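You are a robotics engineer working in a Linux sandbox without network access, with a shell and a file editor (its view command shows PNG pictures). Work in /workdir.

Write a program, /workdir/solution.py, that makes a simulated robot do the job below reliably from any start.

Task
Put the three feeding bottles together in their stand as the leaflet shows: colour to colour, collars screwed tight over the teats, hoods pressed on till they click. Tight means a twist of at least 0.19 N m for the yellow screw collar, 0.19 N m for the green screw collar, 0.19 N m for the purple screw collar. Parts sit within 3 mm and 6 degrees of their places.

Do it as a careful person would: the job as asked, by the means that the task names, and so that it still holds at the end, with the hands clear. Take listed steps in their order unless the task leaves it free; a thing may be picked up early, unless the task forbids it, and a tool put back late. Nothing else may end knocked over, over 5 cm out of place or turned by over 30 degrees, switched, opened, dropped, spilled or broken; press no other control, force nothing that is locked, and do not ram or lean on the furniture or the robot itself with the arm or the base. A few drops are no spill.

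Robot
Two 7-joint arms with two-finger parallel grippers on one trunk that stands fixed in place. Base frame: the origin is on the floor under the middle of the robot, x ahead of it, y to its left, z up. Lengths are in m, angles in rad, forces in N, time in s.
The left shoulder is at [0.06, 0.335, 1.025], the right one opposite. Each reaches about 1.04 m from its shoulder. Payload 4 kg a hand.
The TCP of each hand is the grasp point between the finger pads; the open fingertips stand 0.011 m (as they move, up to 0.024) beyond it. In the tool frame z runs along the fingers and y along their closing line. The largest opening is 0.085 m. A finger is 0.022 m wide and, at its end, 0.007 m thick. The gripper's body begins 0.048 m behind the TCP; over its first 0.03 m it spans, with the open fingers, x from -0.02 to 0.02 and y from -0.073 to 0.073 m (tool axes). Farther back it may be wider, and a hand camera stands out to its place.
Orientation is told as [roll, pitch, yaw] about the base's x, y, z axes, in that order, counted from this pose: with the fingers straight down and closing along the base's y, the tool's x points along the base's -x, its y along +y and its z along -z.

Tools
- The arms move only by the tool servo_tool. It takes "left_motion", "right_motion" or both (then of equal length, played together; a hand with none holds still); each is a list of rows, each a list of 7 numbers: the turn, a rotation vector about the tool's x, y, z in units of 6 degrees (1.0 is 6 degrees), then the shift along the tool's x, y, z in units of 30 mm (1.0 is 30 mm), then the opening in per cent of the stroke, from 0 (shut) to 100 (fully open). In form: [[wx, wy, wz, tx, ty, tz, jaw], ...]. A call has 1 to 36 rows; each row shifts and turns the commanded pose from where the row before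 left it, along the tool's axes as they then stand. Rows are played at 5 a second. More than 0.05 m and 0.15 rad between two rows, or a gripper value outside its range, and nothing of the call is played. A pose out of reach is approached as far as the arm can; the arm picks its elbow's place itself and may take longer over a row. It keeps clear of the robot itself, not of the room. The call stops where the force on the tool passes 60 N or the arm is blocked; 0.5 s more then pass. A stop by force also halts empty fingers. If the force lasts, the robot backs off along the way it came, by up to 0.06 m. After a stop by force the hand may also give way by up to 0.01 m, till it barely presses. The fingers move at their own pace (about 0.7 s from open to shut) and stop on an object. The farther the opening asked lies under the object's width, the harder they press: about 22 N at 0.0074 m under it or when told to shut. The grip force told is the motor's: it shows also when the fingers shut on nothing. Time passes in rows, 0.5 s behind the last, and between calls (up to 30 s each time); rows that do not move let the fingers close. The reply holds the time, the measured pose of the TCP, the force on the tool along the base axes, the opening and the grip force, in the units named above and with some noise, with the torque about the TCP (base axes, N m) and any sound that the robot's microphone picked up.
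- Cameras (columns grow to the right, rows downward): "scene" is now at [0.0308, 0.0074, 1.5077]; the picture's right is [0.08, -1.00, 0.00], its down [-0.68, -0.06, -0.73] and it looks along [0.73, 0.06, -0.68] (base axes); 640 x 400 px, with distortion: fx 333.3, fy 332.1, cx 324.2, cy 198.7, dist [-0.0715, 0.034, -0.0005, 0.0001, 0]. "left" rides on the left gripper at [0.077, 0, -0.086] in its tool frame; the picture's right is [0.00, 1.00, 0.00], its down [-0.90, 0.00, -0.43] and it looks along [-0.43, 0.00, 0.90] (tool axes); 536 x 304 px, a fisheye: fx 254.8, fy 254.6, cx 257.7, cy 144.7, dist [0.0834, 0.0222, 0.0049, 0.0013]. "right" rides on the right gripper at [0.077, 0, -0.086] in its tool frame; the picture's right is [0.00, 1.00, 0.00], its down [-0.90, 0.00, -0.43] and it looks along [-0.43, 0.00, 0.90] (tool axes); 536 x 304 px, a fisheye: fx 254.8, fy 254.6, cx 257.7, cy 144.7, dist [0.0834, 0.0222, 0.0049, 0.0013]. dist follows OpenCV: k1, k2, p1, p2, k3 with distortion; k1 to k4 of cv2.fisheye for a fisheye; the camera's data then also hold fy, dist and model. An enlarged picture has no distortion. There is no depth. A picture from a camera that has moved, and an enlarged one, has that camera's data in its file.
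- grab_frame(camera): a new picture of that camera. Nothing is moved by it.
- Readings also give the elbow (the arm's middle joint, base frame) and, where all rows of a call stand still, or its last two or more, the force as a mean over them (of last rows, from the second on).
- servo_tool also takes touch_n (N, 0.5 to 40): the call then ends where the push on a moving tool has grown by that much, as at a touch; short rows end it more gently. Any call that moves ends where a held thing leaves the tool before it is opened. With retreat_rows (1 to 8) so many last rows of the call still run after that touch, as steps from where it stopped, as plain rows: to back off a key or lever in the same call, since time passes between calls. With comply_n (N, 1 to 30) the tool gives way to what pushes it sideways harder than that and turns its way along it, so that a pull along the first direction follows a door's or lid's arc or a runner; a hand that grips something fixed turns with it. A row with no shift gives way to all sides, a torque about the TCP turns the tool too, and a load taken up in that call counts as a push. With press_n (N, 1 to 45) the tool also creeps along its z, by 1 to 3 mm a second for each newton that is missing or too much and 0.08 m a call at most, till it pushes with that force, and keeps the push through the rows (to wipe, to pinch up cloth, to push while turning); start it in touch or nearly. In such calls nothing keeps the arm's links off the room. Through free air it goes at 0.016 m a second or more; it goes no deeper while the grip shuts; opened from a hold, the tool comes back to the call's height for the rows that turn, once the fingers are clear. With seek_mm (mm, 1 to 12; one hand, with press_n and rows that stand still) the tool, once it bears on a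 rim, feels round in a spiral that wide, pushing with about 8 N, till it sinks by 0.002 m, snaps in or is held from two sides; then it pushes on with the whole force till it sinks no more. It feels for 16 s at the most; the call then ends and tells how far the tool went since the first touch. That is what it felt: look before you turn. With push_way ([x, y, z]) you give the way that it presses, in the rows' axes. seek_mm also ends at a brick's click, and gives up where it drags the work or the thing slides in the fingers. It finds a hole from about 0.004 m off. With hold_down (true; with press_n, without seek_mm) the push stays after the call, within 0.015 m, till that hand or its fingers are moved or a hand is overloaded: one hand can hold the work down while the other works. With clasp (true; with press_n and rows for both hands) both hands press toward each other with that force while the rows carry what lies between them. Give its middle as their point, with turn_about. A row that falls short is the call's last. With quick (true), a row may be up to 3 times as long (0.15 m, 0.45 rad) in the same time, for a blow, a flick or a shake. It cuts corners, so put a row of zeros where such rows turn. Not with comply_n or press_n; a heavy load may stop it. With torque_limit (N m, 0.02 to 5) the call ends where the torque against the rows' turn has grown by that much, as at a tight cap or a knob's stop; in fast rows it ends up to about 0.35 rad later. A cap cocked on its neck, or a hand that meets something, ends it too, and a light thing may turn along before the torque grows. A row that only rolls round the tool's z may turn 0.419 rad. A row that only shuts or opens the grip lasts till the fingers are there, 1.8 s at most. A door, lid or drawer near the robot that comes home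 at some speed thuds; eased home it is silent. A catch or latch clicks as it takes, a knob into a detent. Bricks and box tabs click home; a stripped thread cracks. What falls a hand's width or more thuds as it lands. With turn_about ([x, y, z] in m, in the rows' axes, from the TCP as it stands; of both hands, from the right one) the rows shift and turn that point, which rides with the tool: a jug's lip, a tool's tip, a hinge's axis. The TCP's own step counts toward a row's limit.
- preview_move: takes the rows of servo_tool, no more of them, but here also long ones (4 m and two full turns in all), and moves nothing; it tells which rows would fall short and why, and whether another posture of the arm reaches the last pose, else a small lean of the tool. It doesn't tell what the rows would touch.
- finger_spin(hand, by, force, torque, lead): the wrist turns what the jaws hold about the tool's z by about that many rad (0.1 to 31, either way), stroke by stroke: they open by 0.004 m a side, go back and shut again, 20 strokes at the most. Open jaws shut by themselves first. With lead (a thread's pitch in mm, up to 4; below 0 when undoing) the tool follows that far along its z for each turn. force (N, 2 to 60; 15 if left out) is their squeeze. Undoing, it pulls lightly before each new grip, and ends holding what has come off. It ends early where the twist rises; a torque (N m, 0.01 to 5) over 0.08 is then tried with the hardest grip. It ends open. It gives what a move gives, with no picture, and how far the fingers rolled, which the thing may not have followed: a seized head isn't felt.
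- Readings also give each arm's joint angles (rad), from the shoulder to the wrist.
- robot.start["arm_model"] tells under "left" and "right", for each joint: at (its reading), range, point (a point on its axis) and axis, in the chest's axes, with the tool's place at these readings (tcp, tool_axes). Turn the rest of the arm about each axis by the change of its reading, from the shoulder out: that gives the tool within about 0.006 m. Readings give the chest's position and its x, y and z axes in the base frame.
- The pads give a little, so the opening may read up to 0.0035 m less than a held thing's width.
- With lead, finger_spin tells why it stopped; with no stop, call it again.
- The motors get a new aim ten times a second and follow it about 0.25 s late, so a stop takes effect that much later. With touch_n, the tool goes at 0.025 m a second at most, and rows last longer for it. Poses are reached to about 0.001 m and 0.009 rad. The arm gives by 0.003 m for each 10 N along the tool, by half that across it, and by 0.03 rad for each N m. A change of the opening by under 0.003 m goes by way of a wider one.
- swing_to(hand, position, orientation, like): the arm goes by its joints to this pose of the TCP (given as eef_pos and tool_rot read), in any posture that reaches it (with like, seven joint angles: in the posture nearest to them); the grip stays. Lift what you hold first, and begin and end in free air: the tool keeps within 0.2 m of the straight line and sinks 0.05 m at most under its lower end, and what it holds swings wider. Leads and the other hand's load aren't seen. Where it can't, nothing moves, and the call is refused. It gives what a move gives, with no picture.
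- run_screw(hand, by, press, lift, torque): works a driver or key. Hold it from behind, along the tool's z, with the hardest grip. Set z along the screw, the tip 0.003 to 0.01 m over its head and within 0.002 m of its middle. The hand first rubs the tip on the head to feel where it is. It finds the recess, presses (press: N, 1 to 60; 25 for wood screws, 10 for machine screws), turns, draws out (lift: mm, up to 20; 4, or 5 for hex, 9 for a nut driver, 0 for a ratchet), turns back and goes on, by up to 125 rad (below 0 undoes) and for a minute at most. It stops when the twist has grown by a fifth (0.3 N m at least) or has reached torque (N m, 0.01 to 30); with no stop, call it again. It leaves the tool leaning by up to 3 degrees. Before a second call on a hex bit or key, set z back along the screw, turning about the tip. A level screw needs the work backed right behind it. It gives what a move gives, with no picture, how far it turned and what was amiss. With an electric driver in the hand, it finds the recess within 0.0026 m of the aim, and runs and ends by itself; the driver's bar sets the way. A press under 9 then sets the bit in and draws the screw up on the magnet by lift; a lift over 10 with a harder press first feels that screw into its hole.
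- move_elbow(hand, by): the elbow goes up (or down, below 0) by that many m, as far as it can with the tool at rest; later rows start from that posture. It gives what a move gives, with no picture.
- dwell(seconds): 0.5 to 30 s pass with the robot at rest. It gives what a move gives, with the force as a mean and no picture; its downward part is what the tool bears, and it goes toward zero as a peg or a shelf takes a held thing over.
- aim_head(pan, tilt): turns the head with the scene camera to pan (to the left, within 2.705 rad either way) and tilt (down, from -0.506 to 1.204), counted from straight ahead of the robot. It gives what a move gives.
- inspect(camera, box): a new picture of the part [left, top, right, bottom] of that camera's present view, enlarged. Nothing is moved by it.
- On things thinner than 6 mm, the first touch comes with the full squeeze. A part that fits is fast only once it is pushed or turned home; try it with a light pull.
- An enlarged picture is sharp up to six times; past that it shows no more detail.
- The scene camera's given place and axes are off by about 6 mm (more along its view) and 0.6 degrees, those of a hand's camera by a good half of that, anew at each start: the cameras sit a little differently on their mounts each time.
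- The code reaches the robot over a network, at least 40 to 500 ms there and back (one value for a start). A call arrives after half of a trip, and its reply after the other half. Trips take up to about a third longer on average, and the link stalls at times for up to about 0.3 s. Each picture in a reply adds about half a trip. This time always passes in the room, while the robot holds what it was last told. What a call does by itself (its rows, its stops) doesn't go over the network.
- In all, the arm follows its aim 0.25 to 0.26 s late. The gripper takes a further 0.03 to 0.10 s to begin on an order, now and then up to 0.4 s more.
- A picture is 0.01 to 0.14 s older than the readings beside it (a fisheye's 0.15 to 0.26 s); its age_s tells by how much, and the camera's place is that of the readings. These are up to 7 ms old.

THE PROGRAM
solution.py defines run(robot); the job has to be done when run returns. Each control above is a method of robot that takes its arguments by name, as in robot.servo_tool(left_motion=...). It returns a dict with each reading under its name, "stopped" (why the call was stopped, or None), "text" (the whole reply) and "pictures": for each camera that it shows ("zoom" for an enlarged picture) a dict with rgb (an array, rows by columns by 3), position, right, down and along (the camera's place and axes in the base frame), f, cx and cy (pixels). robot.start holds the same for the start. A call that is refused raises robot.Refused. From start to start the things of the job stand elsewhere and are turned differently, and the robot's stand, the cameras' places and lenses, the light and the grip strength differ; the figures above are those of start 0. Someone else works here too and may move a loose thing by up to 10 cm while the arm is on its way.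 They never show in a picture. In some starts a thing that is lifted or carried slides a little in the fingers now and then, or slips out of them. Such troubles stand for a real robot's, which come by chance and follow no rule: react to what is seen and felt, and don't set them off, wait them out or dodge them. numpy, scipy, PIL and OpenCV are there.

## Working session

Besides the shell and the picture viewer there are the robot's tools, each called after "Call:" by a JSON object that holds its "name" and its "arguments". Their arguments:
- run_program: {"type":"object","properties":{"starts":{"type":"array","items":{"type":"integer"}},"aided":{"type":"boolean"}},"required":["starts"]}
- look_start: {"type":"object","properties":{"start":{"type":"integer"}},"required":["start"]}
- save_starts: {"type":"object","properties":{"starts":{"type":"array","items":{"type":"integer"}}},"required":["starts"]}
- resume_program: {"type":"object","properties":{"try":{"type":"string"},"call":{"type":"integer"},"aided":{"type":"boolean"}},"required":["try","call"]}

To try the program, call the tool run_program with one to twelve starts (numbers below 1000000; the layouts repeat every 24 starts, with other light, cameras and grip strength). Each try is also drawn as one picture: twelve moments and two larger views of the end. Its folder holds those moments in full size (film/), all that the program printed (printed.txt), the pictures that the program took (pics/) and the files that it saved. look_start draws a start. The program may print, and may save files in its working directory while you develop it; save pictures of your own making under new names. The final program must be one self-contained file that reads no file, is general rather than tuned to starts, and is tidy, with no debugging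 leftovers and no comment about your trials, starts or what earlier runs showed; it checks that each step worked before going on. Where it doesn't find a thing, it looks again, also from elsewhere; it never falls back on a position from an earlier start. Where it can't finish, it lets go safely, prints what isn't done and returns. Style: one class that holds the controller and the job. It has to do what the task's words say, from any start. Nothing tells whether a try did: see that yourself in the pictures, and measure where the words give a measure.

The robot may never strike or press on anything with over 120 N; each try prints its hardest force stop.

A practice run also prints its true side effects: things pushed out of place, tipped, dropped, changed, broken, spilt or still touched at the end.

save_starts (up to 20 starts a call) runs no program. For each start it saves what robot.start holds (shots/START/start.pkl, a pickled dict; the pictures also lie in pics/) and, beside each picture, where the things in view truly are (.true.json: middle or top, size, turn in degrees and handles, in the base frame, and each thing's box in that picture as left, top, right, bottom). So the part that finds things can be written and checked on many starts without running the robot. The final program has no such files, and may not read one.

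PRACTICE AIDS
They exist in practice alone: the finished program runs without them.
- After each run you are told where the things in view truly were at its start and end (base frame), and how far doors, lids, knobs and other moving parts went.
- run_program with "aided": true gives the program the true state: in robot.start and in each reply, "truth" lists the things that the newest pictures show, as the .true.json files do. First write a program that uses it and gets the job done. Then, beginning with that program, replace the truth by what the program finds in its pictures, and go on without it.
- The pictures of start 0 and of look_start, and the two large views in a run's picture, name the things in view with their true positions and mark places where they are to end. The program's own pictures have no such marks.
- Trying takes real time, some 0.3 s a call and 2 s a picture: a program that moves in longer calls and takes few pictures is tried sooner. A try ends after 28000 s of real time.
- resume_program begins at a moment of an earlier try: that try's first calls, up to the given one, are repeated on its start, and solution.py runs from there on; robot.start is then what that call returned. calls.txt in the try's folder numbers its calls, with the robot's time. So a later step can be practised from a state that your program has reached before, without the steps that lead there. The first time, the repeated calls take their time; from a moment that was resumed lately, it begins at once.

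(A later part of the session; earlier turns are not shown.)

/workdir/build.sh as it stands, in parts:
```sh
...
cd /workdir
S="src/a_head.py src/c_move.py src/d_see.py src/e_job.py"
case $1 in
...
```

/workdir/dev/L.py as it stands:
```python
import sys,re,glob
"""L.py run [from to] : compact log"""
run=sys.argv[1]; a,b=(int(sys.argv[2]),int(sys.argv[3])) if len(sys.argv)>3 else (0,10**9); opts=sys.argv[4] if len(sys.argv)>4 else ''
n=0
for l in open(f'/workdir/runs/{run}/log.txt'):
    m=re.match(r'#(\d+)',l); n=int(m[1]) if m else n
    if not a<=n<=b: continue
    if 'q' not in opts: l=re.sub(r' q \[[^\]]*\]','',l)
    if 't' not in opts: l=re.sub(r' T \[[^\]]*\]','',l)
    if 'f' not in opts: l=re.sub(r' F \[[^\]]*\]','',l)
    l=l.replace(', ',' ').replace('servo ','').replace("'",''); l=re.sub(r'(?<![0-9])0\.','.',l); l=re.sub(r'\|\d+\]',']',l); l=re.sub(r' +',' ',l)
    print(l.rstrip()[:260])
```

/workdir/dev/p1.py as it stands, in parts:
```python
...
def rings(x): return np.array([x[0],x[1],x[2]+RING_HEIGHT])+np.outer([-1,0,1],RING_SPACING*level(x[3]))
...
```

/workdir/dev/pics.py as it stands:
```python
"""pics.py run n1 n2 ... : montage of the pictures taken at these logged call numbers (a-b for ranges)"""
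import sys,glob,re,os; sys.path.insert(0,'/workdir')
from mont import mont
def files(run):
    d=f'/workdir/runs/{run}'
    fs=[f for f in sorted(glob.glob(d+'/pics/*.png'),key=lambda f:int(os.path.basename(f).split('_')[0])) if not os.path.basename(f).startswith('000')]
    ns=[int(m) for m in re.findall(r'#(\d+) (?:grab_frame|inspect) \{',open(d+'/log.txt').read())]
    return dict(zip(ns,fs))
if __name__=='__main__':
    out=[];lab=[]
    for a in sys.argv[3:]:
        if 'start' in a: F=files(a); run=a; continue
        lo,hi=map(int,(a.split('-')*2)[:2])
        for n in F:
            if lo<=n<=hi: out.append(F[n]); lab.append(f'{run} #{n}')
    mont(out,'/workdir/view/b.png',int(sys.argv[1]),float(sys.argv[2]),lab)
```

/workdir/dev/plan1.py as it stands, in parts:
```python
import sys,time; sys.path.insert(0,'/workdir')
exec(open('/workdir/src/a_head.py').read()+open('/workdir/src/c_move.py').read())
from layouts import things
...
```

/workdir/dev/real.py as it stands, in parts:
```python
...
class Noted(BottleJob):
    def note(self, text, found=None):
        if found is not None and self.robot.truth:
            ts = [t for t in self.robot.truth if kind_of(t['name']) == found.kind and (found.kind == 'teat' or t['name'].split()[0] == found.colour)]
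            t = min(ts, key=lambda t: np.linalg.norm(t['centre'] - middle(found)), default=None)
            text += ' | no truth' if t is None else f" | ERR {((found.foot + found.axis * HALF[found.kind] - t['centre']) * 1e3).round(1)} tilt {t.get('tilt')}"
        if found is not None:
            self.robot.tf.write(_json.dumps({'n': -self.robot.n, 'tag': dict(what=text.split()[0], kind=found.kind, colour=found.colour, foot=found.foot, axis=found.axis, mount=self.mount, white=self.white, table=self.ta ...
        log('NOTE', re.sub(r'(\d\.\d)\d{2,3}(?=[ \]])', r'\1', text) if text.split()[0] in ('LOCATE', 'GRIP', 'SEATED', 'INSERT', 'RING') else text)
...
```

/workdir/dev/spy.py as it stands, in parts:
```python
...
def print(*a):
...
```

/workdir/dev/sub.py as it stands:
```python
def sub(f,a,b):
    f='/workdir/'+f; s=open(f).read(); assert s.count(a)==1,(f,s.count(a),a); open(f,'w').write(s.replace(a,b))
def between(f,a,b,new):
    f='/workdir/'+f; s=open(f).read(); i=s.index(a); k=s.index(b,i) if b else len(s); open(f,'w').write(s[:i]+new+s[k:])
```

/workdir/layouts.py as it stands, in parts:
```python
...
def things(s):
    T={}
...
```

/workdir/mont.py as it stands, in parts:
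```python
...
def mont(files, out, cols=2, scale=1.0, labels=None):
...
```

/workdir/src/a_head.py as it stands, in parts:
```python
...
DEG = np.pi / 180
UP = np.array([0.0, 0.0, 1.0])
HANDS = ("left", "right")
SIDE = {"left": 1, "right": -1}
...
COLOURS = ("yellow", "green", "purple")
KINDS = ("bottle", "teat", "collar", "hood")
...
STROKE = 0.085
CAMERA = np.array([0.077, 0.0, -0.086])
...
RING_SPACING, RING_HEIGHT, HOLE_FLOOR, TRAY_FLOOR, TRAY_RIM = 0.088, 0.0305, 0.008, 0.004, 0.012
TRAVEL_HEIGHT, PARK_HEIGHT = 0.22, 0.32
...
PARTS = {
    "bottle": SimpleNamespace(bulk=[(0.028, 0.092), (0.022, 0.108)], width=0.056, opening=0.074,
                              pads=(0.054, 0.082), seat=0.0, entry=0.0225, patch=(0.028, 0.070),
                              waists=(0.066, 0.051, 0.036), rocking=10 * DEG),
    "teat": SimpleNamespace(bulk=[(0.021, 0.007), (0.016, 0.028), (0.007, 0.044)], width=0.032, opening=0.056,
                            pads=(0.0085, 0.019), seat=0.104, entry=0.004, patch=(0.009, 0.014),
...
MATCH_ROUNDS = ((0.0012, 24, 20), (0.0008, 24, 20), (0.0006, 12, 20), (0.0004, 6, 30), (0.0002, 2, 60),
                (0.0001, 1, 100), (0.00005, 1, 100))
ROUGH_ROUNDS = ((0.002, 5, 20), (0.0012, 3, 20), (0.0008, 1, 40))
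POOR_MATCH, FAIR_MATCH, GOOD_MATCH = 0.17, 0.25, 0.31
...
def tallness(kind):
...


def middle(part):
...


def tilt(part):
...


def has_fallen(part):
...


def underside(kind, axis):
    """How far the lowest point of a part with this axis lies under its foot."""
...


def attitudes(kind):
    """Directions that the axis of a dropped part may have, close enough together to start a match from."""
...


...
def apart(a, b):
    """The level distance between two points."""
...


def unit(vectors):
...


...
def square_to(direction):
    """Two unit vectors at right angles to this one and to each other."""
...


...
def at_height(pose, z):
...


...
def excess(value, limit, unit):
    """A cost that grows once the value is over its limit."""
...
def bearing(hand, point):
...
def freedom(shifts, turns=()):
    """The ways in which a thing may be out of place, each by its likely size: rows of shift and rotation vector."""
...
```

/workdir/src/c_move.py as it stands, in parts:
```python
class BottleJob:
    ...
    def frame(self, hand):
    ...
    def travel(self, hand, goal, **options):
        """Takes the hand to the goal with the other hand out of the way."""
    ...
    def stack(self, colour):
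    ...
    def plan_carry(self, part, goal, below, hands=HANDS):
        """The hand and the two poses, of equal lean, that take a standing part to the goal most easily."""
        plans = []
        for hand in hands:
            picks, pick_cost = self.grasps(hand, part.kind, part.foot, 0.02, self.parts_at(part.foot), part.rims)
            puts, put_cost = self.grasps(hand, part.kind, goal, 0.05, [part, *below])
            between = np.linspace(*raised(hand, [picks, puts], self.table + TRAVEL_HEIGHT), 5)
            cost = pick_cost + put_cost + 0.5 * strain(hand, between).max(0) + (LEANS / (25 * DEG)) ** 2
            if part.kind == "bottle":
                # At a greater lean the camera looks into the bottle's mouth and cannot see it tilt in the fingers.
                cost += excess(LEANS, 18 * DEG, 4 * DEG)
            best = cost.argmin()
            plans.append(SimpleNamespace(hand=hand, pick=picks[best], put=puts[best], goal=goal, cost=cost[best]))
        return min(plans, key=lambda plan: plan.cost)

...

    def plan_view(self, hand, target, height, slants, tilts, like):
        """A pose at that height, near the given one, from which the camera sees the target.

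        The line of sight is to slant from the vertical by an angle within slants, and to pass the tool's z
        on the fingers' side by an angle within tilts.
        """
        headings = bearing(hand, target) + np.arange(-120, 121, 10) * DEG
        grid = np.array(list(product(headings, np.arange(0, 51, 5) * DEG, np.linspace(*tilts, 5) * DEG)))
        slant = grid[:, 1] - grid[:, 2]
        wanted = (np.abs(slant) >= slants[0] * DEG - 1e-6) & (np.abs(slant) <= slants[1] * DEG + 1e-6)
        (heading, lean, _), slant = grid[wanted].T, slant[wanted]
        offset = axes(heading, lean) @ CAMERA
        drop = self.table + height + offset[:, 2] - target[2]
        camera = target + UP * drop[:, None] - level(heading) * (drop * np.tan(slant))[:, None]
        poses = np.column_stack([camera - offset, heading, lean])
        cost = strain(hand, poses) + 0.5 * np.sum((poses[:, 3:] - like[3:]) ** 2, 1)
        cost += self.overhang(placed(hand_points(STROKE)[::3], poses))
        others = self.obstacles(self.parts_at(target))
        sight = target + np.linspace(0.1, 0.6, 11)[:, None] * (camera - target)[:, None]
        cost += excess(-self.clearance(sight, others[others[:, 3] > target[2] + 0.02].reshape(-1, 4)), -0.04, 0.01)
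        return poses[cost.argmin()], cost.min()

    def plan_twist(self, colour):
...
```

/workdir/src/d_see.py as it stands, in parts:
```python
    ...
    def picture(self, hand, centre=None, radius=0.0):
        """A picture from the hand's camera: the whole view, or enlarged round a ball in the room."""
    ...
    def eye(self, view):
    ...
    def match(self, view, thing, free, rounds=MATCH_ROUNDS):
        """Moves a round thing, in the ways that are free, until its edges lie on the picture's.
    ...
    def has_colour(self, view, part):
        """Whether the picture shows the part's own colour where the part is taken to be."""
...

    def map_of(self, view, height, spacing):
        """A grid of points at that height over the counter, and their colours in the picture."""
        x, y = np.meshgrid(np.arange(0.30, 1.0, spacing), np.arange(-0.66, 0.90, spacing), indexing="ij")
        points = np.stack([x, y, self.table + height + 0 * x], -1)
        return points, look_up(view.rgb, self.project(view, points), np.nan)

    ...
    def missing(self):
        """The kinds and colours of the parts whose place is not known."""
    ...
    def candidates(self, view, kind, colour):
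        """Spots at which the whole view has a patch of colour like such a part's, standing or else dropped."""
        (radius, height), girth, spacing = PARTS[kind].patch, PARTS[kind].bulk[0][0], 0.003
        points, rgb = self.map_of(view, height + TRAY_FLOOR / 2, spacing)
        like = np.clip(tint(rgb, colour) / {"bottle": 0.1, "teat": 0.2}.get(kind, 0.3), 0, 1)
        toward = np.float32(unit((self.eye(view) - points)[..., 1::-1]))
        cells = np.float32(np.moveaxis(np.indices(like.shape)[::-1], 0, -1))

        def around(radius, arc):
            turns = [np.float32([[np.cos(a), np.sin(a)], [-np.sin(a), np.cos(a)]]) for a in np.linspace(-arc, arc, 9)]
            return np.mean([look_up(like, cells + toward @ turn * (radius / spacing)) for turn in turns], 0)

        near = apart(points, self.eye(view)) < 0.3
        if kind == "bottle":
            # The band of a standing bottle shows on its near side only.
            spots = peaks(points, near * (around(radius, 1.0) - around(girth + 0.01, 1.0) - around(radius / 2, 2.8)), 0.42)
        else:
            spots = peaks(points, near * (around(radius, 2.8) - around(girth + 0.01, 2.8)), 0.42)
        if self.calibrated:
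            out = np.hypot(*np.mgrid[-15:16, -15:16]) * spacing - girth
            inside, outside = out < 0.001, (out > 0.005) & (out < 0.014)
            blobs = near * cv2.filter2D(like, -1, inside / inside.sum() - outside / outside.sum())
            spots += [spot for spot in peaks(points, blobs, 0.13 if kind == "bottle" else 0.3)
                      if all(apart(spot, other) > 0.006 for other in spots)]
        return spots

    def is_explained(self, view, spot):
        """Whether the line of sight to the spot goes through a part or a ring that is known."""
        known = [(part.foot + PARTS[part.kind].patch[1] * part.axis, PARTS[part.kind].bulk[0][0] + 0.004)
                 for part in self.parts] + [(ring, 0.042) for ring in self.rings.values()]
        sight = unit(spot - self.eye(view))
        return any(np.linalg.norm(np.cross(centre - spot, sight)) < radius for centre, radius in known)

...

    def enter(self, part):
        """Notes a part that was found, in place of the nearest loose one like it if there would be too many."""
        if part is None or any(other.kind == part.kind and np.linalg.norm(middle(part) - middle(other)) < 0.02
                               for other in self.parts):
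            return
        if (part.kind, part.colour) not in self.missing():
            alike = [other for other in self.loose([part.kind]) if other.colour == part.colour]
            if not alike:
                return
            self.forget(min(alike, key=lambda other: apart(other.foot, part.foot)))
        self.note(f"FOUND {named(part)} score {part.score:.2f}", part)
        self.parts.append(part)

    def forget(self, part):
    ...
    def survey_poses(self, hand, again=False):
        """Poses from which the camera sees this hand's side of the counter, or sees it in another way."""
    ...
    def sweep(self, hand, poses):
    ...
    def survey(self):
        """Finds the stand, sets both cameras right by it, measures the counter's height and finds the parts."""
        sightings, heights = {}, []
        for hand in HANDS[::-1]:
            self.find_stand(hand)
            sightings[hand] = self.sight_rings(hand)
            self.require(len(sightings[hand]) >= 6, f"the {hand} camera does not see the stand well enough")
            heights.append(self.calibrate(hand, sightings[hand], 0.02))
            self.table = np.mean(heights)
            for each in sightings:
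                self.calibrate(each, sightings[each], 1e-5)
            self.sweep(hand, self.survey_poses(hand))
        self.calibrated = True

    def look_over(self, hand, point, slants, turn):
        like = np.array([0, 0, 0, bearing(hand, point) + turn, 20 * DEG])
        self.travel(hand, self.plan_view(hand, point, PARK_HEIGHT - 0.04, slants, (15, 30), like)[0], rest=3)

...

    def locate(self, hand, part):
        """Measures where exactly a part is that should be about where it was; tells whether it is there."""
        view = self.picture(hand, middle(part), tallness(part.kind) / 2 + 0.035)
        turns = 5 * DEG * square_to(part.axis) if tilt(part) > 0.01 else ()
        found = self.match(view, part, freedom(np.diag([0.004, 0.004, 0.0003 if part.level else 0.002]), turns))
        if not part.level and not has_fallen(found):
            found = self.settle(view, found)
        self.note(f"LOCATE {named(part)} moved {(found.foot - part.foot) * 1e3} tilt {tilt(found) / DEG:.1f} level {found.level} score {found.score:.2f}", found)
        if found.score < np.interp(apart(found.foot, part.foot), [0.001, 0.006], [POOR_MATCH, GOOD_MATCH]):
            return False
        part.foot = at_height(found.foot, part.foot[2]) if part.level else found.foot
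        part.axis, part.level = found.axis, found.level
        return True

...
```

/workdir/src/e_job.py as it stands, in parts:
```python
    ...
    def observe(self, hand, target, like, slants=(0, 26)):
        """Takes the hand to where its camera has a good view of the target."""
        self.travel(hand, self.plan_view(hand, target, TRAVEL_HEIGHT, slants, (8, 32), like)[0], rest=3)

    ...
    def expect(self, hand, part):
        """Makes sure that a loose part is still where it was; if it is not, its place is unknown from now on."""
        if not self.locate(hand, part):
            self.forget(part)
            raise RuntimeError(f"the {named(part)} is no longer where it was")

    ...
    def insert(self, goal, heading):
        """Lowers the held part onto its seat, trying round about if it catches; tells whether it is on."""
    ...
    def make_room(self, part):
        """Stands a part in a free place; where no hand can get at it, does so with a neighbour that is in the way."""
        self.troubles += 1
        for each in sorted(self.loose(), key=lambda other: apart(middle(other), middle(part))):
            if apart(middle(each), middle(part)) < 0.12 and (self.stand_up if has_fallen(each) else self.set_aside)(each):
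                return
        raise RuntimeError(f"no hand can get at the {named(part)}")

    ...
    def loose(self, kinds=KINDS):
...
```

```bash
cd /workdir; cat > /tmp/e2.py <<'E'
exec(open('/workdir/dev/sub.py').read())
A,C,D,J='src/a_head.py','src/c_move.py','src/d_see.py','src/e_job.py'
between(D,'        if part.kind == "bottle":\n            return strength','    def map_of','''        return (strength > (0.18 if part.kind == "bottle" else 0.25)
                and abs(off) < (0.16 if part.colour == "yellow" else 0.35) * strength)

''')
sub(D,'around(radius / 2, 2.8)), 0.42)','around(radius / 2, 2.8)), 0.2)')
between(D,'    def is_explained','    def enter','''    def is_explained(self, view, spot, finds):
        """Whether the line of sight to the spot goes through a ring, a part that is known or one of the finds."""
        known = [(part.foot + PARTS[part.kind].patch[1] * part.axis, PARTS[part.kind].bulk[0][0] + 0.004)
                 for part in self.parts + finds] + [(ring, 0.042) for ring in self.rings.values()]
        sight = unit(spot - self.eye(view))
        return any(np.linalg.norm(np.cross(centre - spot, sight)) < radius for centre, radius in known)

    def recognise(self, hand, kind, colour, spot, floor, hints=()):
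        """Looks closely at a spot; returns the part of this colour that rests there on the floor, if any, in a list.

        Once the job has begun, a part may have been dropped, so every attitude is tried.
        """
        view = self.picture(hand, spot, 0.6 * tallness(kind) + 0.04)
        rivals = ("collar", "hood") if kind in ("collar", "hood") else (kind,)
        sight = unit(spot - self.eye(view))

        def guess(kind, axis):
            foot = spot - PARTS[kind].patch[1] * axis
            foot += sight * (floor + underside(kind, axis) - foot[2]) / sight[2]
            return SimpleNamespace(kind=kind, colour=colour, foot=foot, axis=axis, level=False, rims=[])

        def tumble(part, shift, turn, rounds):
            free = freedom([*shift * square_to(sight), 0.008 * sight], turn * square_to(part.axis))
            return self.match(view, part, free, rounds)

        found = [self.match(view, guess(rival, UP), freedom(np.diag([0.006, 0.006, 0.002]))) for rival in rivals]
        if self.calibrated:
            rough = [tumble(guess(rival, axis), 0.006, 10 * DEG, ROUGH_ROUNDS)
                     for rival in rivals for axis in attitudes(rival)]
            rough.sort(key=lambda part: -part.score)
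            found += [tumble(part, 0.002, 5 * DEG, MATCH_ROUNDS[1:]) for part in rough[:4]]
            found += [tumble(part, 0.004, 5 * DEG, MATCH_ROUNDS) for part in hints]
        part = max(found, key=lambda part: part.score)
        self.note(f"recognise {kind} {colour} {spot} -> {part.kind} {part.foot} tilt {tilt(part) / DEG:.0f} score {part.score:.2f}")
        least = FAIR_MATCH if part.kind == "bottle" and has_fallen(part) else GOOD_MATCH
        if part.score < least or not self.has_colour(view, part):
            return []
        part.foot[2] = max(part.foot[2], self.table + underside(part.kind, part.axis))
        return [part]

    def scan(self, hand):
        """Looks for the missing parts in the hand's view."""
        view, finds = self.picture(hand), []
        for kind, colour in dict.fromkeys(self.missing()):
            for spot in self.candidates(view, kind, colour):
                if not self.is_explained(view, spot, finds):
                    finds += self.recognise(hand, kind, colour, spot, self.table + TRAY_FLOOR / 2)
        self.confirm(hand, finds)

    def scan_stand(self, hand):
        """Looks for the missing parts in the stand's places, into which one may have dropped."""
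        finds = []
        for place, (kind, colour) in product(COLOURS, dict.fromkeys(self.missing())):
            top = self.stack(place)[-1] if self.stack(place) else None
            floor = self.table + HOLE_FLOOR + (PARTS[KINDS[min(KINDS.index(top.kind) + 1, 3)]].seat if top else 0)
            finds += self.recognise(hand, kind, colour, at_height(self.rings[place], floor + PARTS[kind].patch[1]), floor)
        self.confirm(hand, finds)

    def confirm(self, hand, finds):
        """Notes the finds, best first; once the job has begun, only those that show from another side as well."""
        tcp, tool = self.frame(hand)
        for find in sorted(finds, key=lambda part: -part.score):
            if not self.calibrated:
                self.enter(find)
            elif self.missing() and not self.is_known(find):
                self.look_over(hand, middle(find), (18, 34), 0, unlike=tcp + tool @ CAMERA)
                spot, floor = find.foot + PARTS[find.kind].patch[1] * find.axis, find.foot[2] - underside(find.kind, find.axis)
                for part in self.recognise(hand, find.kind, find.colour, spot, floor, [find]):
                    if np.linalg.norm(middle(part) - middle(find)) < 0.018:
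                        self.enter(part)

    def is_known(self, part):
        return any(other.kind == part.kind and np.linalg.norm(middle(part) - middle(other)) < 0.02 for other in self.parts)

''')
between(D,'    def enter','        self.note(f"FOUND','''    def enter(self, part):
        """Notes a part that was found; if that makes one too many, a loose one like it has been moved there."""
        if self.is_known(part):
            return
        if (part.kind, part.colour) not in self.missing():
            alike = [other for other in self.loose([part.kind]) if other.colour == part.colour]
            if not alike or not self.calibrated:
                return
            self.forget(min(alike, key=lambda other: apart(other.foot, part.foot)))
''')
sub(D,'''            self.sweep(hand, self.survey_poses(hand))
        self.calibrated = True''','''            self.sweep(hand, self.survey_poses(hand))
        for hand in HANDS:
            self.sweep(hand, self.survey_poses(hand, again=True))
        self.calibrated = True''')
between(D,'    def look_over','    def locate(self','''    def look_over(self, hand, point, slants, turn, unlike=None):
        like = np.array([0, 0, 0, bearing(hand, point) + turn, 20 * DEG])
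        self.travel(hand, self.plan_view(hand, point, PARK_HEIGHT - 0.04, slants, (15, 30), like, unlike), rest=3)

    def search(self):
        """Looks for the missing parts: first where one was last seen, then in the stand and all over the counter."""
        self.jaw = {hand: STROKE for hand in HANDS}
        last = self.rings[COLOURS[1]] if self.last_seen is None else at_height(self.last_seen, self.table)
        hand = min(HANDS, key=lambda hand: (hand in self.parked) * 0.2 - SIDE[hand] * last[1])
        for slants, turn in (((18, 30), 0), ((0, 15), 1), ((18, 34), -1)):
            if self.missing():
                self.look_over(hand, last, slants, turn)
                self.scan(hand)
        if self.missing():
            self.look_over(hand, self.rings[COLOURS[1]], (18, 30), self.searches % 3 - 1)
            self.scan_stand(hand)
        for again, hand in product((False, True), HANDS):
            self.sweep(hand, self.survey_poses(hand, again))
        self.last_seen, self.searches = None, self.searches + 1

''')
sub(C,'def plan_view(self, hand, target, height, slants, tilts, like):','def plan_view(self, hand, target, height, slants, tilts, like, unlike=None):')
sub(C,'''        on the fingers' side by an angle within tilts.
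''','''        on the fingers' side by an angle within tilts. Given another camera place, it is to differ from that one's.
''')
sub(C,'''        return poses[cost.argmin()], cost.min()
''','''        if unlike is not None:
            cost += excess(unit(camera - target) @ unit(unlike - target), np.cos(30 * DEG), 0.02)
        return poses[cost.argmin()]
''')
sub(J,'(8, 32), like)[0], rest=3)','(8, 32), like), rest=3)')
sub(J,'''        raise RuntimeError(f"no hand can get at''','''        self.forget(part)
        raise RuntimeError(f"no hand can get at''')
E
python3 /tmp/e2.py; grep -n "plan_view" src/*.py | cut -c1-120; for s in 11 18 8 22; do echo == $s; grep -n -B7 "PRINT Trouble" runs/028_start$s/log.txt | grep "PICK\|LOCATE\|touch_n.*\(touch\|push\|stopped\)\|PRINT" | sed -E 's/ q \[[^]]*\]//' | cut -c1-250; done
```

```text
src/c_move.py:340:    def plan_view(self, hand, target, height, slants, tilts, like, unlike=None):
src/d_see.py:359:        self.travel(hand, self.plan_view(hand, point, PARK_HEIGHT - 0.04, slants, (15, 30), like, unlik
src/e_job.py:6:        self.travel(hand, self.plan_view(hand, target, TRAVEL_HEIGHT, slants, (8, 32), like), rest=3)
== 11
228-NOTE LOCATE teat moved [ 0.0  0.0 -0.5] tilt 0.0 level True score 0.58 | ERR [-0.9 -0.3  0.9] tilt 0
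229-NOTE PICK teat left cost 1.9 pick [0.7295 0.4035 0.9348 0.4536 0.5236] put [ 0.5778 -0.0903  1.0468 -0.6876  0.5236]
231-#138 [321.4|496] servo l n=10 [0.7302, 0.4053, 1.0678] h25.7 l29.8 r0.3 F [0.0, -0.6, -0.5] T [0.02, 0.0, 0.0] o 0.0562 g 0.3 {'touch_n': 4} stopped in row 4 (left hand): the force on the tool changed by as much as was asked; the c 
233-NOTE LOCATE teat moved [ 0.3 -0.1 -0.1] tilt 0.0 level True score 0.71 | ERR [-0.5 -0.5  0.7] tilt 0
234:PRINT Trouble: a finger came down on something beside the teat.
244-NOTE LOCATE teat moved [-0.1  0.0  0.    ] tilt 0.0 level True score 0.69 | ERR [-0.7 -0.4  0.9] tilt 0
245-NOTE PICK teat left cost 7.3 pick [ 0.7315  0.4083  0.9347 -0.7683  0.3142] put [ 0.6266 -0.0175  1.0467 -0.5565  0.3142]
247-#147 [340.9|528] servo l n=11 [0.7321, 0.4087, 1.1106] h-43.8 l25.1 r-0.0 F [-0.1, 0.5, 0.8] T [0.01, -0.02, 0.01] o 0.0562 g 0.0 {'touch_n': 4} stopped in row 2 (left hand): the force on the tool changed by as much as was asked; the c 
249-NOTE LOCATE teat moved [-0.2  0.0 -0.2] tilt 0.0 level True score 0.70 | ERR [-1.  -0.4  0.6] tilt 0
250:PRINT Trouble: a finger came down on something beside the teat.
336-NOTE PICK teat left cost 18.7 pick [0.7298 0.4034 0.9348 0.4535 0.5236] put [ 0.5777 -0.09    1.0468 -0.6874  0.5236]
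340-NOTE LOCATE teat moved [ 0.0 -0.1  0.1] tilt 0.0 level True score 0.70 | ERR [-0.5 -0.5  1. ] tilt 0
342-#210 [481.5|719] servo l n=3 [0.7304, 0.4033, 0.9459] h25.9 l30.0 r0.1 F [-0.3, -0.2, 1.0] T [-0.01, 0.0, 0.03] o 0.0568 g 0.0 {'touch_n': 4} stopped in row 2 (left hand): the force on the tool changed by as much as was asked; the c 
343:PRINT Trouble: a finger came down on something beside the teat.
353-NOTE LOCATE teat moved [-0.0  0.3  0.    ] tilt 0.0 level True score 0.67 | ERR [-0.6 -0.2  0.9] tilt 0
354-NOTE PICK teat left cost 24.1 pick [ 0.7316  0.4086  0.9347 -0.768   0.3142] put [ 0.5786 -0.0911  1.0467 -0.6877  0.3142]
356-#218 [502.4|740] servo l n=10 [0.7319, 0.4111, 1.0394] h-44.1 l18.4 r-0.3 F [0.2, 0.1, -0.2] T [-0.05, -0.03, -0.02] o 0.0568 g 0.1 {'touch_n': 4} stopped in row 6 (left hand): the force on the tool changed by as much as was asked; the c 
358-NOTE LOCATE teat moved [-0.3  -0.1   0.0] tilt 0.0 level True score 0.65 | ERR [-1.  -0.3  0.9] tilt 0
359:PRINT Trouble: a finger came down on something beside the teat.
== 18
426-NOTE PICK green collar left cost 0.0 pick [ 0.5036 -0.01    0.9259 -0.661   0.    ] put [ 0.5585  0.1962  1.0294 -0.6205  0.    ]
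430-NOTE LOCATE green collar moved [ 0.0 -0.0  0.1] tilt 0.0 level True score 0.48 | ERR [-0.4 -1.   0.6] tilt 0
433:PRINT Trouble: a finger came down on something beside the green collar.
444-NOTE PICK green collar left cost 0.2 pick [ 0.5039 -0.0098  0.9259  0.5613  0.    ] put [ 0.5585  0.1963  1.0294 -0.6204  0.    ]
448-NOTE LOCATE green collar moved [ 0.0 -0.3  0.4] tilt 0.0 level True score 0.54 | ERR [-0.1 -1.2  0.9] tilt 0
451:PRINT Trouble: a finger came down on something beside the green collar.
== 8
359-NOTE PICK yellow collar right cost 0.5 pick [ 0.5256 -0.3451  0.9271 -0.0216  0.2094] put [0.5172 0.1116 1.0306 0.7737 0.2094]
363-NOTE LOCATE yellow collar moved [-0.1 -0.2  0.9] tilt 0.0 level True score 0.55 | ERR [-1.1 -1.4  0.7] tilt 0
365-#229 [481.9|760] servo r n=3 [0.5252, -0.3458, 0.9304] h-1.3 l12.0 r0.1 F [-1.0, 1.1, 1.8] T [-0.01, 0.05, -0.03] o 0.0686 g 0.1 {'touch_n': 4} stopped in row 3 (right hand): the force on the tool changed by as much as was asked; the  
366:PRINT Trouble: a finger came down on something beside the yellow collar.
== 22
608:PRINT Trouble: something is in the turning hand's way.
```

```bash
cd /workdir; python3 dev/L.py 028_start11 135 139 qf | cut -c1-250;  python3 dev/L.py 028_start11 144 148 qf | cut -c1-250; python3 dev/L.py 028_start11 207 226 qf | grep -v NOTE | cut -c1-220; python3 dev/pics.py 4 0.7 028_start11 49-52 136-139 148 209 219; sed -n '598,608p' runs/028_start22/log.txt | cut -c1-250
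```

```text
#135 [313.9] l n=12 [.5977 .3395 1.1199] h26.3 l30.3 r.1 F [-.2 .4 -.7] o .0562 g .0 q [.2 .22 .08 1.51 .32 .99 -.71]
#136 inspect {camera: left box: [214 21 301 108]}
NOTE settle z .0002 scores .58 .58 .41
NOTE LOCATE teat moved [ .0 .0 -.5] tilt .0 level True score .58 | ERR [-.9 -.3 .9] tilt 0
NOTE PICK teat left cost 1.9 pick [.7295 .4035 .9348 .4536 .5236] put [ .5778 -.0903 1.0468 -.6876 .5236]
#137 [318.2] l n=4 [.7299 .4038 1.1196] h26.2 l29.7 r-.2 F [.2 -.4 -.5] o .0562 g .1 q [.03 .54 .08 1.02 .18 1.11 -.47]
#138 [321.4] l n=10 [.7302 .4053 1.0678] h25.7 l29.8 r.3 F [.0 -.6 -.5] o .0562 g .3 q [.02 .55 .08 1.17 .19 .95 -.49] {touch_n: 4} stopped in row 4 (left hand): the force on the tool changed by as much as was asked; the c
#139 inspect {camera: left box: [201 127 314 240]}
NOTE LOCATE teat moved [ .3 -.1 -.1] tilt .0 level True score .71 | ERR [-.5 -.5 .7] tilt 0
PRINT Trouble: a finger came down on something beside the teat.
#144 [336.0] l n=13 [.6356 .449 1.1213] h-24.2 l20.1 r.0 F [.0 .5 .0] o .0562 g .1 q [-.37 .48 -.08 1.06 -.2 1.35 .75]
#145 inspect {camera: left box: [210 19 303 113]}
NOTE settle z .0005 scores .70 .69 .46
NOTE LOCATE teat moved [-.1 .0 . ] tilt .0 level True score .69 | ERR [-.7 -.4 .9] tilt 0
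NOTE PICK teat left cost 7.3 pick [ .7315 .4083 .9347 -.7683 .3142] put [ .6266 -.0175 1.0467 -.5565 .3142]
#146 [339.3] l n=3 [.7321 .409 1.1236] h-43.9 l26.5 r-.3 F [-.4 -.9 -.5] o .0562 g .0 q [-.35 .78 -.18 .56 -.26 1.55 .97]
#147 [340.9] l n=11 [.7321 .4087 1.1106] h-43.8 l25.1 r-.0 F [-.1 .5 .8] o .0562 g .0 q [-.34 .78 -.18 .58 -.24 1.54 .97] {touch_n: 4} stopped in row 2 (left hand): the force on the tool changed by as much as was asked; the c
#148 inspect {camera: left box: [209 119 307 216]}
NOTE LOCATE teat moved [-.2 .0 -.2] tilt .0 level True score .70 | ERR [-1. -.4 .6] tilt 0
PRINT Trouble: a finger came down on something beside the teat.
#207 [477.3] l n=10 [.7302 .4024 .9832] h25.9 l30.0 r.1 F [-1.6 .1 .6] o .0568 g .0 q [-.03 .61 -.03 1.35 .35 .73 -.65] {touch_n: 4}
#208 inspect {camera: left box: [170 106 340 276]}
#209 [480.4] l n=5 [.7294 .4032 .9474] h26.0 l30.1 r-.0 F [-.8 .3 2.1] o .0568 g .2 q [-.01 .64 .0 1.41 .37 .64 -.69] {touch_n: 4}
#210 [481.5] l n=3 [.7304 .4033 .9459] h25.9 l30.0 r.1 F [-.3 -.2 1.0] o .0568 g .0 q [-.02 .65 -.0 1.41 .36 .64 -.68] {touch_n: 4} stopped in row 2 (left hand): the force on the tool changed by as much as was asked; the
PRINT Trouble: a finger came down on something beside the teat.
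#211 [483.0] l n=4 [.7301 .4036 .9761] h25.9 l30.0 r.2 F [-.5 -.6 -.4] o .0568 g .1 q [-.03 .61 -.02 1.37 .35 .71 -.65]
#212 [485.3] l n=8 [.7295 .4032 1.1211] h25.9 l29.9 r.1 F [-.4 -.4 -.7] o .0568 g .0 q [-.04 .54 -.05 1.02 .27 1.12 -.51]
#213 [489.8] l n=14 [.4783 -.0111 1.1149] h-39.4 l30.1 r-.4 F [.1 .0 .0] o .0568 g .1 q [.3 .21 -.48 1.56 .18 .88 -.13]
#214 inspect {camera: left box: [176 0 337 160]}
#215 [494.6] l n=16 [.6358 .4495 1.1234] h-24.0 l19.9 r.1 F [.5 .6 .4] o .0568 g .0 q [-.47 .49 -.26 1.04 -.1 1.35 .68]
#216 inspect {camera: left box: [210 19 304 112]}
#217 [498.0] l n=3 [.7324 .409 1.1202] h-43.9 l26.9 r-.1 F [.8 .0 -.3] o .0568 g .0 q [-.4 .78 -.35 .59 -.13 1.52 .94]
#218 [502.4] l n=10 [.7319 .4111 1.0394] h-44.1 l18.4 r-.3 F [.2 .1 -.2] o .0568 g .1 q [-.34 .83 -.29 .69 -.04 1.44 .93] {touch_n: 4} stopped in row 6 (left hand): the force on the tool changed by as much as was asked; 
#219 inspect {camera: left box: [195 93 325 223]}
PRINT Trouble: a finger came down on something beside the teat.
#220 [505.2] l n=4 [.7324 .4099 1.0697] h-44.1 l18.1 r.1 F [-.4 .2 .0] o .0568 g .1 q [-.31 .85 -.28 .55 -.04 1.57 .91]
#221 [506.6] l n=3 [.7328 .4102 1.1204] h-44.2 l27.0 r-.1 F [.0 -.6 -.4] o .0568 g .1 q [-.4 .79 -.35 .57 -.13 1.53 .94]
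#222 [511.0] l n=15 [.4778 -.0085 1.1213] h-39.3 l30.1 r-.2 F [.0 -.8 .4] o .0568 g .0 q [.32 .2 -.45 1.55 .14 .89 -.11]
#223 inspect {camera: left box: [179 0 336 157]}
#224 [515.0] l n=12 [.5998 .3402 1.1186] h25.9 l29.8 r.1 F [.4 .9 .7] o .0568 g .0 q [.1 .23 -.05 1.5 .35 1.0 -.72]
#225 inspect {camera: left box: [213 21 301 108]}
#226 [518.5] l n=4 [.7302 .4026 1.1211] h25.9 l29.8 r.1 F [-.1 -.9 -.3] o .0568 g .1 q [-.03 .55 -.03 1.01 .26 1.12 -.5]
#417 [892.3|1215] servo l n=20 [0.6081, 0.0542, 1.1181] h62.7 l0.3 r0.4 F [0.3, -0.6, 1.3] T [0.0, -0.02, 0.0] o 0.068 g 0.1 q [0.46, 0.91, -0.02, 0.18, 0.02, 2.04, -1.56]   
#418 inspect {'camera': 'left', 'box': [202, 75, 318, 191]}
NOTE LOCATE purple collar moved [0.3 0.6 0.7] tilt 0.0 level True score 0.40 | ERR [0.2 0.  0.5] tilt 0
#419 [894.7|1219] servo l n=6 [0.6076, 0.0552, 1.1185] h62.7 l0.3 r0.5 F [-0.1, -0.3, -0.7] T [0.0, 0.01, 0.0] o 0.068 g 0.1 q [0.46, 0.9, -0.02, 0.21, 0.02, 2.03, -1.56] {'touch_n': 4}  ['left hand out of reach, approached as far as the arm can: row
#420 [899.5|1225] servo l n=17 [0.3413, 0.6298, 1.22] h30.1 l-0.2 r0.0 F [0.1, -0.7, -0.3] T [-0.03, 0.01, 0.03] o 0.068 g 0.1 q [-0.73, 0.27, 0.14, 0.98, -0.04, 1.9, 0.33]   
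#421 [900.5|1226] servo r n=1 [0.6028, 0.0499, 0.9714] h17.7 l78.1 r-0.1 F [0.2, 0.5, -0.5] T [0.01, -0.03, 0.0] o 0.075 g 0.1 q [0.73, 0.76, -0.16, 2.07, -0.6, -1.15, 0.27]   
#422 [903.1|1227] servo r n=10 [0.5387, 0.0285, 1.1808] h18.1 l78.0 r0.3 F [0.0, -0.7, 0.2] T [-0.02, 0.01, 0.02] o 0.075 g 0.2 q [0.81, 0.19, -0.15, 2.04, -1.06, -0.75, 0.81]   
#423 [905.4|1229] servo r n=7 [0.6196, -0.2526, 1.1869] h12.2 l76.1 r-0.1 F [0.5, -0.7, -0.5] T [-0.02, -0.02, 0.04] o 0.075 g 0.0 q [0.21, 0.02, 0.16, 2.17, 0.42, -0.41, -0.35]   
#424 [912.3|1232] swing r n=0 [0.4798, -0.3304, 1.2002] h-0.2 l5.2 r-0.2 F [-0.1, 0.6, 0.0] T [0.02, 0.0, 0.01] o 0.075 g 0.1 q [0.04, 0.2, 0.06, 1.14, -0.02, 1.71, 0.02] {'position': [0.48, -0.33, 1.2], 'orientation': [0.0, 0.087, 3.142], 'like': [0
#425 [915.4|1233] servo r n=9 [0.3434, -0.6292, 1.2203] h-29.7 l-0.1 r0.4 F [0.3, 0.2, -0.7] T [-0.02, 0.02, -0.01] o 0.075 g 0.1 q [-0.55, 0.28, 0.41, 0.98, -0.11, 1.9, 0.39]   
PRINT Trouble: something is in the turning hand's way.
```

View /workdir/view/b.png

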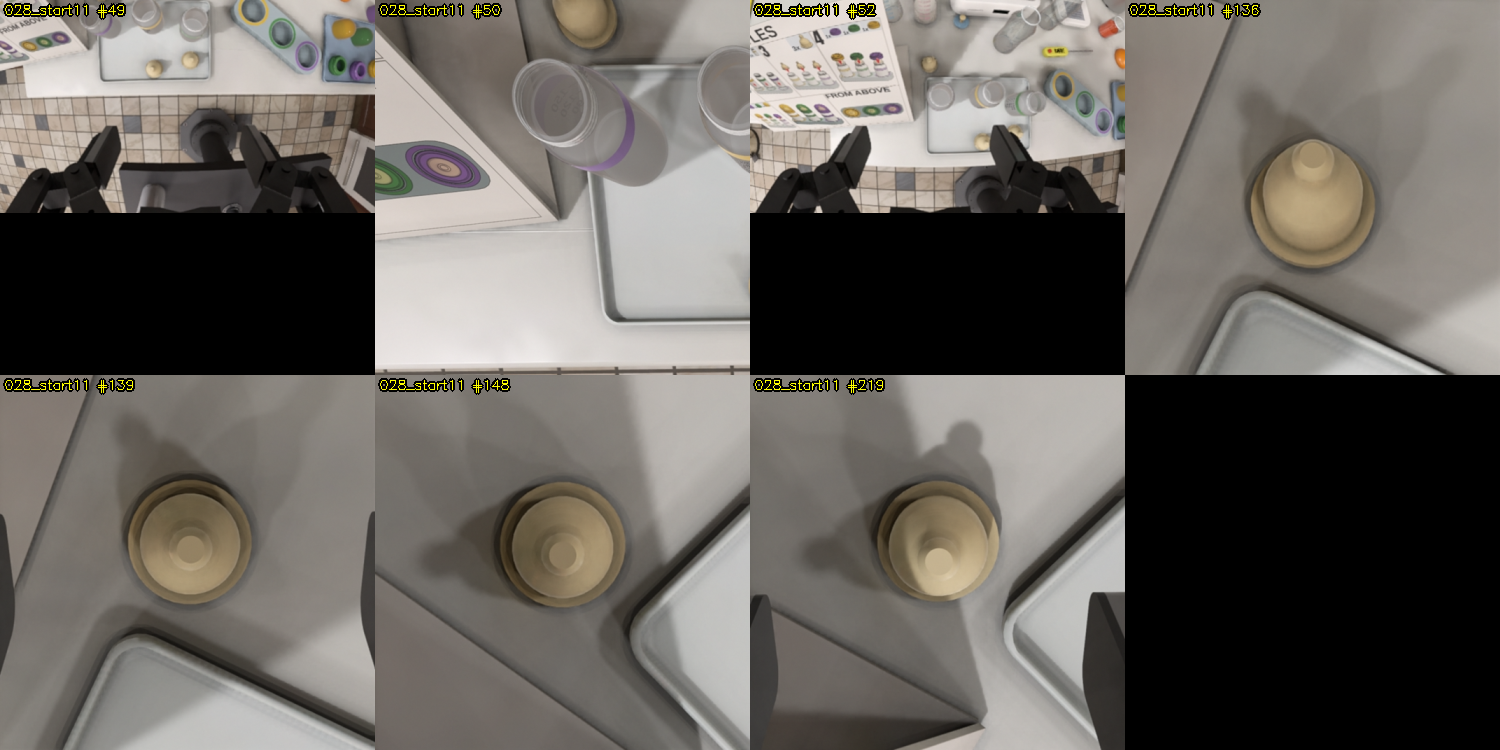

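```bash
cd /workdir; cat layouts.py | head -20; cat > dev/leaf.py <<'E'
import sys,json,glob,numpy as np; sys.path.insert(0,'/workdir')
from layouts import things
np.set_printoptions(precision=3,suppress=True)
def leaflet(s):
    for t in things(s):
        if 'leaflet' in t['name']: return t
    for f in glob.glob('/workdir/runs/*/truth.jsonl'):
        if int(f.split('start')[1].split('/')[0])%24==s:
            for l in open(f):
                if 'leaflet' in l: return [t for t in json.loads(l)['truth'] if 'leaflet' in t['name']][0]
if __name__=='__main__':
  for s in range(24):
    L=leaflet(s)
    if not L: print(s,'none'); continue
    a=np.radians(L['yaw']); R=np.array([[np.cos(a),np.sin(a)],[-np.sin(a),np.cos(a)]]); out=[]
    for t in things(s):
        if any(k in t['name'] for k in('wide teat','screw collar','bottle hood','w feeding','n feeding','e feeding')):
            loc=R@(np.array(t['centre'][:2])-L['centre'][:2]); d=np.linalg.norm(np.maximum(np.abs(loc)-np.array(L['size'][:2])/2,0))
            out.append((round(float(d),3),t['name'].split()[-1],loc.round(2).tolist()))
    print(s,L['centre'],L['size'],L['yaw'],sorted(out)[:2])
E
python3 dev/leaf.py
```

```text
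import json,numpy as np,cv2
from mont import mont
def things(s):
    T={}
    for c in ['scene','left','right']:
        for t in json.load(open(f'/workdir/shots/{s}/pics/000_{c}.true.json'))['things']:
            if 'size' in t: T[(t['name'],tuple(t['centre']))]=t
    return list(T.values())
if __name__=='__main__':
  ims=[]
  for s in range(24):
    im=np.full((230,620,3),255,np.uint8)
    P=lambda x,y:(int((0.75-y)*480),int((0.87-x)*480))
    for x in (0.4,0.5,0.6,0.7,0.8): cv2.line(im,P(x,1),P(x,-1),(220,220,220))
    for y in np.arange(-0.5,0.8,0.1): cv2.line(im,P(0,y),P(1,y),(220,220,220) if abs(y)>.01 else (150,150,150))
    TT=things(s)
    names=[t['name'] for t in TT]
    print(s,len(TT),[ (t['name'],t['centre'],t['yaw']) for t in TT if 'stand' in t['name']],[ (t['name'],t['centre'],t.get('tilt',0),t['size']) for t in TT if t.get('tilt',0)!=0 or not any(k in t['name'] for k in ['stand','tray','teat','collar','hood','feeding bottle'])], sorted(set(t['foot_top_z'][0] for t in TT)))
    for t in sorted(TT,key=lambda t:-t['size'][0]):
        n=t['name'];c=t['centre']
0 [0.673, 0.714, 1.033] [0.42, 0.193, 0.265] -98.0 [(0.09, 'bottle', [0.3, -0.01]), (0.107, 'teat', [0.32, -0.09])]
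1 [0.754, 0.72, 1.033] [0.42, 0.193, 0.265] -84.0 [(0.098, 'teat', [0.21, -0.19]), (0.135, 'bottle', [0.34, -0.09])]
2 [0.655, 0.786, 1.033] [0.42, 0.193, 0.265] -94.0 [(0.055, 'bottle', [0.22, -0.15]), (0.111, 'bottle', [0.32, -0.03])]
3 [0.644, 0.835, 1.033] [0.42, 0.193, 0.265] -84.0 [(0.084, 'teat', [0.16, -0.18]), (0.09, 'bottle', [0.3, -0.06])]
4 [0.767, 0.733, 1.033] [0.42, 0.193, 0.265] -86.0 [(0.169, 'bottle', [0.36, -0.17]), (0.261, 'teat', [0.47, -0.11])]
5 none
6 [0.582, 0.865, 1.033] [0.42, 0.193, 0.265] -98.0 [(0.138, 'teat', [0.35, -0.01]), (0.139, 'bottle', [0.35, 0.07])]
7 [0.717, 0.725, 1.033] [0.42, 0.193, 0.265] -92.0 [(0.071, 'teat', [0.2, -0.17]), (0.099, 'bottle', [0.31, -0.05])]
8 [0.642, 0.716, 1.033] [0.42, 0.193, 0.265] -95.0 [(0.05, 'teat', [0.18, -0.15]), (0.09, 'bottle', [0.3, -0.01])]
9 [0.664, 0.838, 1.033] [0.42, 0.193, 0.265] -87.0 [(0.103, 'teat', [0.31, -0.09]), (0.118, 'bottle', [0.33, -0.0])]
10 [0.698, 0.804, 1.033] [0.42, 0.193, 0.265] -90.0 [(0.047, 'teat', [0.16, -0.14]), (0.133, 'bottle', [0.34, -0.04])]
11 [0.672, 0.661, 1.033] [0.42, 0.193, 0.265] -85.0 [(0.05, 'teat', [0.26, 0.04]), (0.065, 'bottle', [0.27, -0.05])]
12 [0.758, 0.825, 1.033] [0.42, 0.193, 0.265] -88.0 [(0.085, 'teat', [0.24, -0.18]), (0.099, 'bottle', [0.31, -0.07])]
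13 [0.753, 0.83, 1.033] [0.42, 0.193, 0.265] -89.0 [(0.098, 'bottle', [0.31, 0.02]), (0.113, 'bottle', [0.32, -0.11])]
14 [0.626, 0.814, 1.033] [0.42, 0.193, 0.265] -88.0 [(0.089, 'bottle', [0.3, -0.02]), (0.116, 'teat', [0.32, -0.13])]
15 [0.661, 0.773, 1.033] [0.42, 0.193, 0.265] -90.0 [(0.118, 'teat', [0.33, -0.12]), (0.141, 'bottle', [0.35, 0.07])]
16 [0.71, 0.84, 1.033] [0.42, 0.193, 0.265] -87.0 [(0.083, 'teat', [0.29, 0.0]), (0.086, 'bottle', [0.3, -0.1])]
17 [0.642, 0.856, 1.033] [0.42, 0.193, 0.265] -82.0 [(0.122, 'teat', [0.23, -0.22]), (0.144, 'bottle', [0.32, -0.19])]
18 [0.646, 0.904, 1.033] [0.42, 0.193, 0.265] -97.0 [(0.046, 'teat', [0.21, -0.14]), (0.126, 'bottle', [0.34, -0.0])]
19 [0.732, 0.746, 1.033] [0.42, 0.193, 0.265] -80.0 [(0.1, 'bottle', [0.31, -0.07]), (0.125, 'teat', [0.33, -0.14])]
20 none
21 [0.645, 0.735, 1.033] [0.42, 0.193, 0.265] -88.0 [(0.102, 'bottle', [0.31, -0.03]), (0.2, 'bottle', [0.41, -0.02])]
22 none
23 [0.722, 0.788, 1.033] [0.42, 0.193, 0.265] -89.0 [(0.065, 'teat', [0.22, -0.16]), (0.109, 'bottle', [0.32, -0.08])]
```

```bash
cd /workdir; cat > dev/moved.py <<'E'
import sys,json,glob,numpy as np
"""how far the other things moved during each run"""
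for f in sorted(glob.glob(f'/workdir/runs/{sys.argv[1]}*/truth.jsonl')):
    first={};last={}
    for l in open(f):
        for t in json.loads(l).get('truth',[]):
            if 'size' in t and not any(k in t['name'] for k in('wide teat','screw collar','bottle hood','w feeding','n feeding','e feeding')):
                k=t['name']
                if k in first and np.linalg.norm(np.array(t['centre'])-last[k]['centre'])>.06: continue
                first.setdefault(k,t); last[k]=t
    out=[f"{k} {np.linalg.norm(np.array(first[k]['centre'])-last[k]['centre'])*1e3:.0f}mm {last[k]['yaw']-first[k]['yaw']:.0f}deg" for k in first if np.linalg.norm(np.array(first[k]['centre'])-last[k]['centre'])>.004 or abs(last[k]['yaw']-first[k]['yaw'])>2]
    if out: print(f.split('/')[3],out)
E
python3 dev/moved.py 02[2-8]; python3 - <<'E'
import sys; sys.path.insert(0,'/workdir'); sys.path.insert(0,'/workdir/dev')
from mont import mont
import glob,re
from pics import files
fs=[f'/workdir/shots/{s}/pics/000_scene.png' for s in (11,8,2)]
for r in ('028_start11','028_start8','028_start2','028_start18','028_start10','028_start36'):
    log=open(f'/workdir/runs/{r}/log.txt').read()
    m=re.search(r'\[0\.5[89]\d*, 0\.[34]\d*, 1\.2[12]\d*\] h-?0\.\d l(?:29|30).*\n#(\d+) grab',log)
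    if m: fs.append(files(r)[int(m[1])])
mont(fs,'/workdir/view/b.png',3,0.9,[f[-30:] for f in fs])
E
```

```text
024_start11 ['bottle leaflet 4mm 1deg']
026_start27 ['collar tray 5mm 0deg']
026_start33 ['bottle tray 4mm -1deg']
026_start41 ['collar tray 8mm 4deg']
027_start3 ['collar tray 13mm 2deg']
028_start11 ['bottle leaflet 35mm 11deg', 'blue baby bottle teat 5mm -1deg']
028_start18 ['collar tray 6mm -2deg']
```

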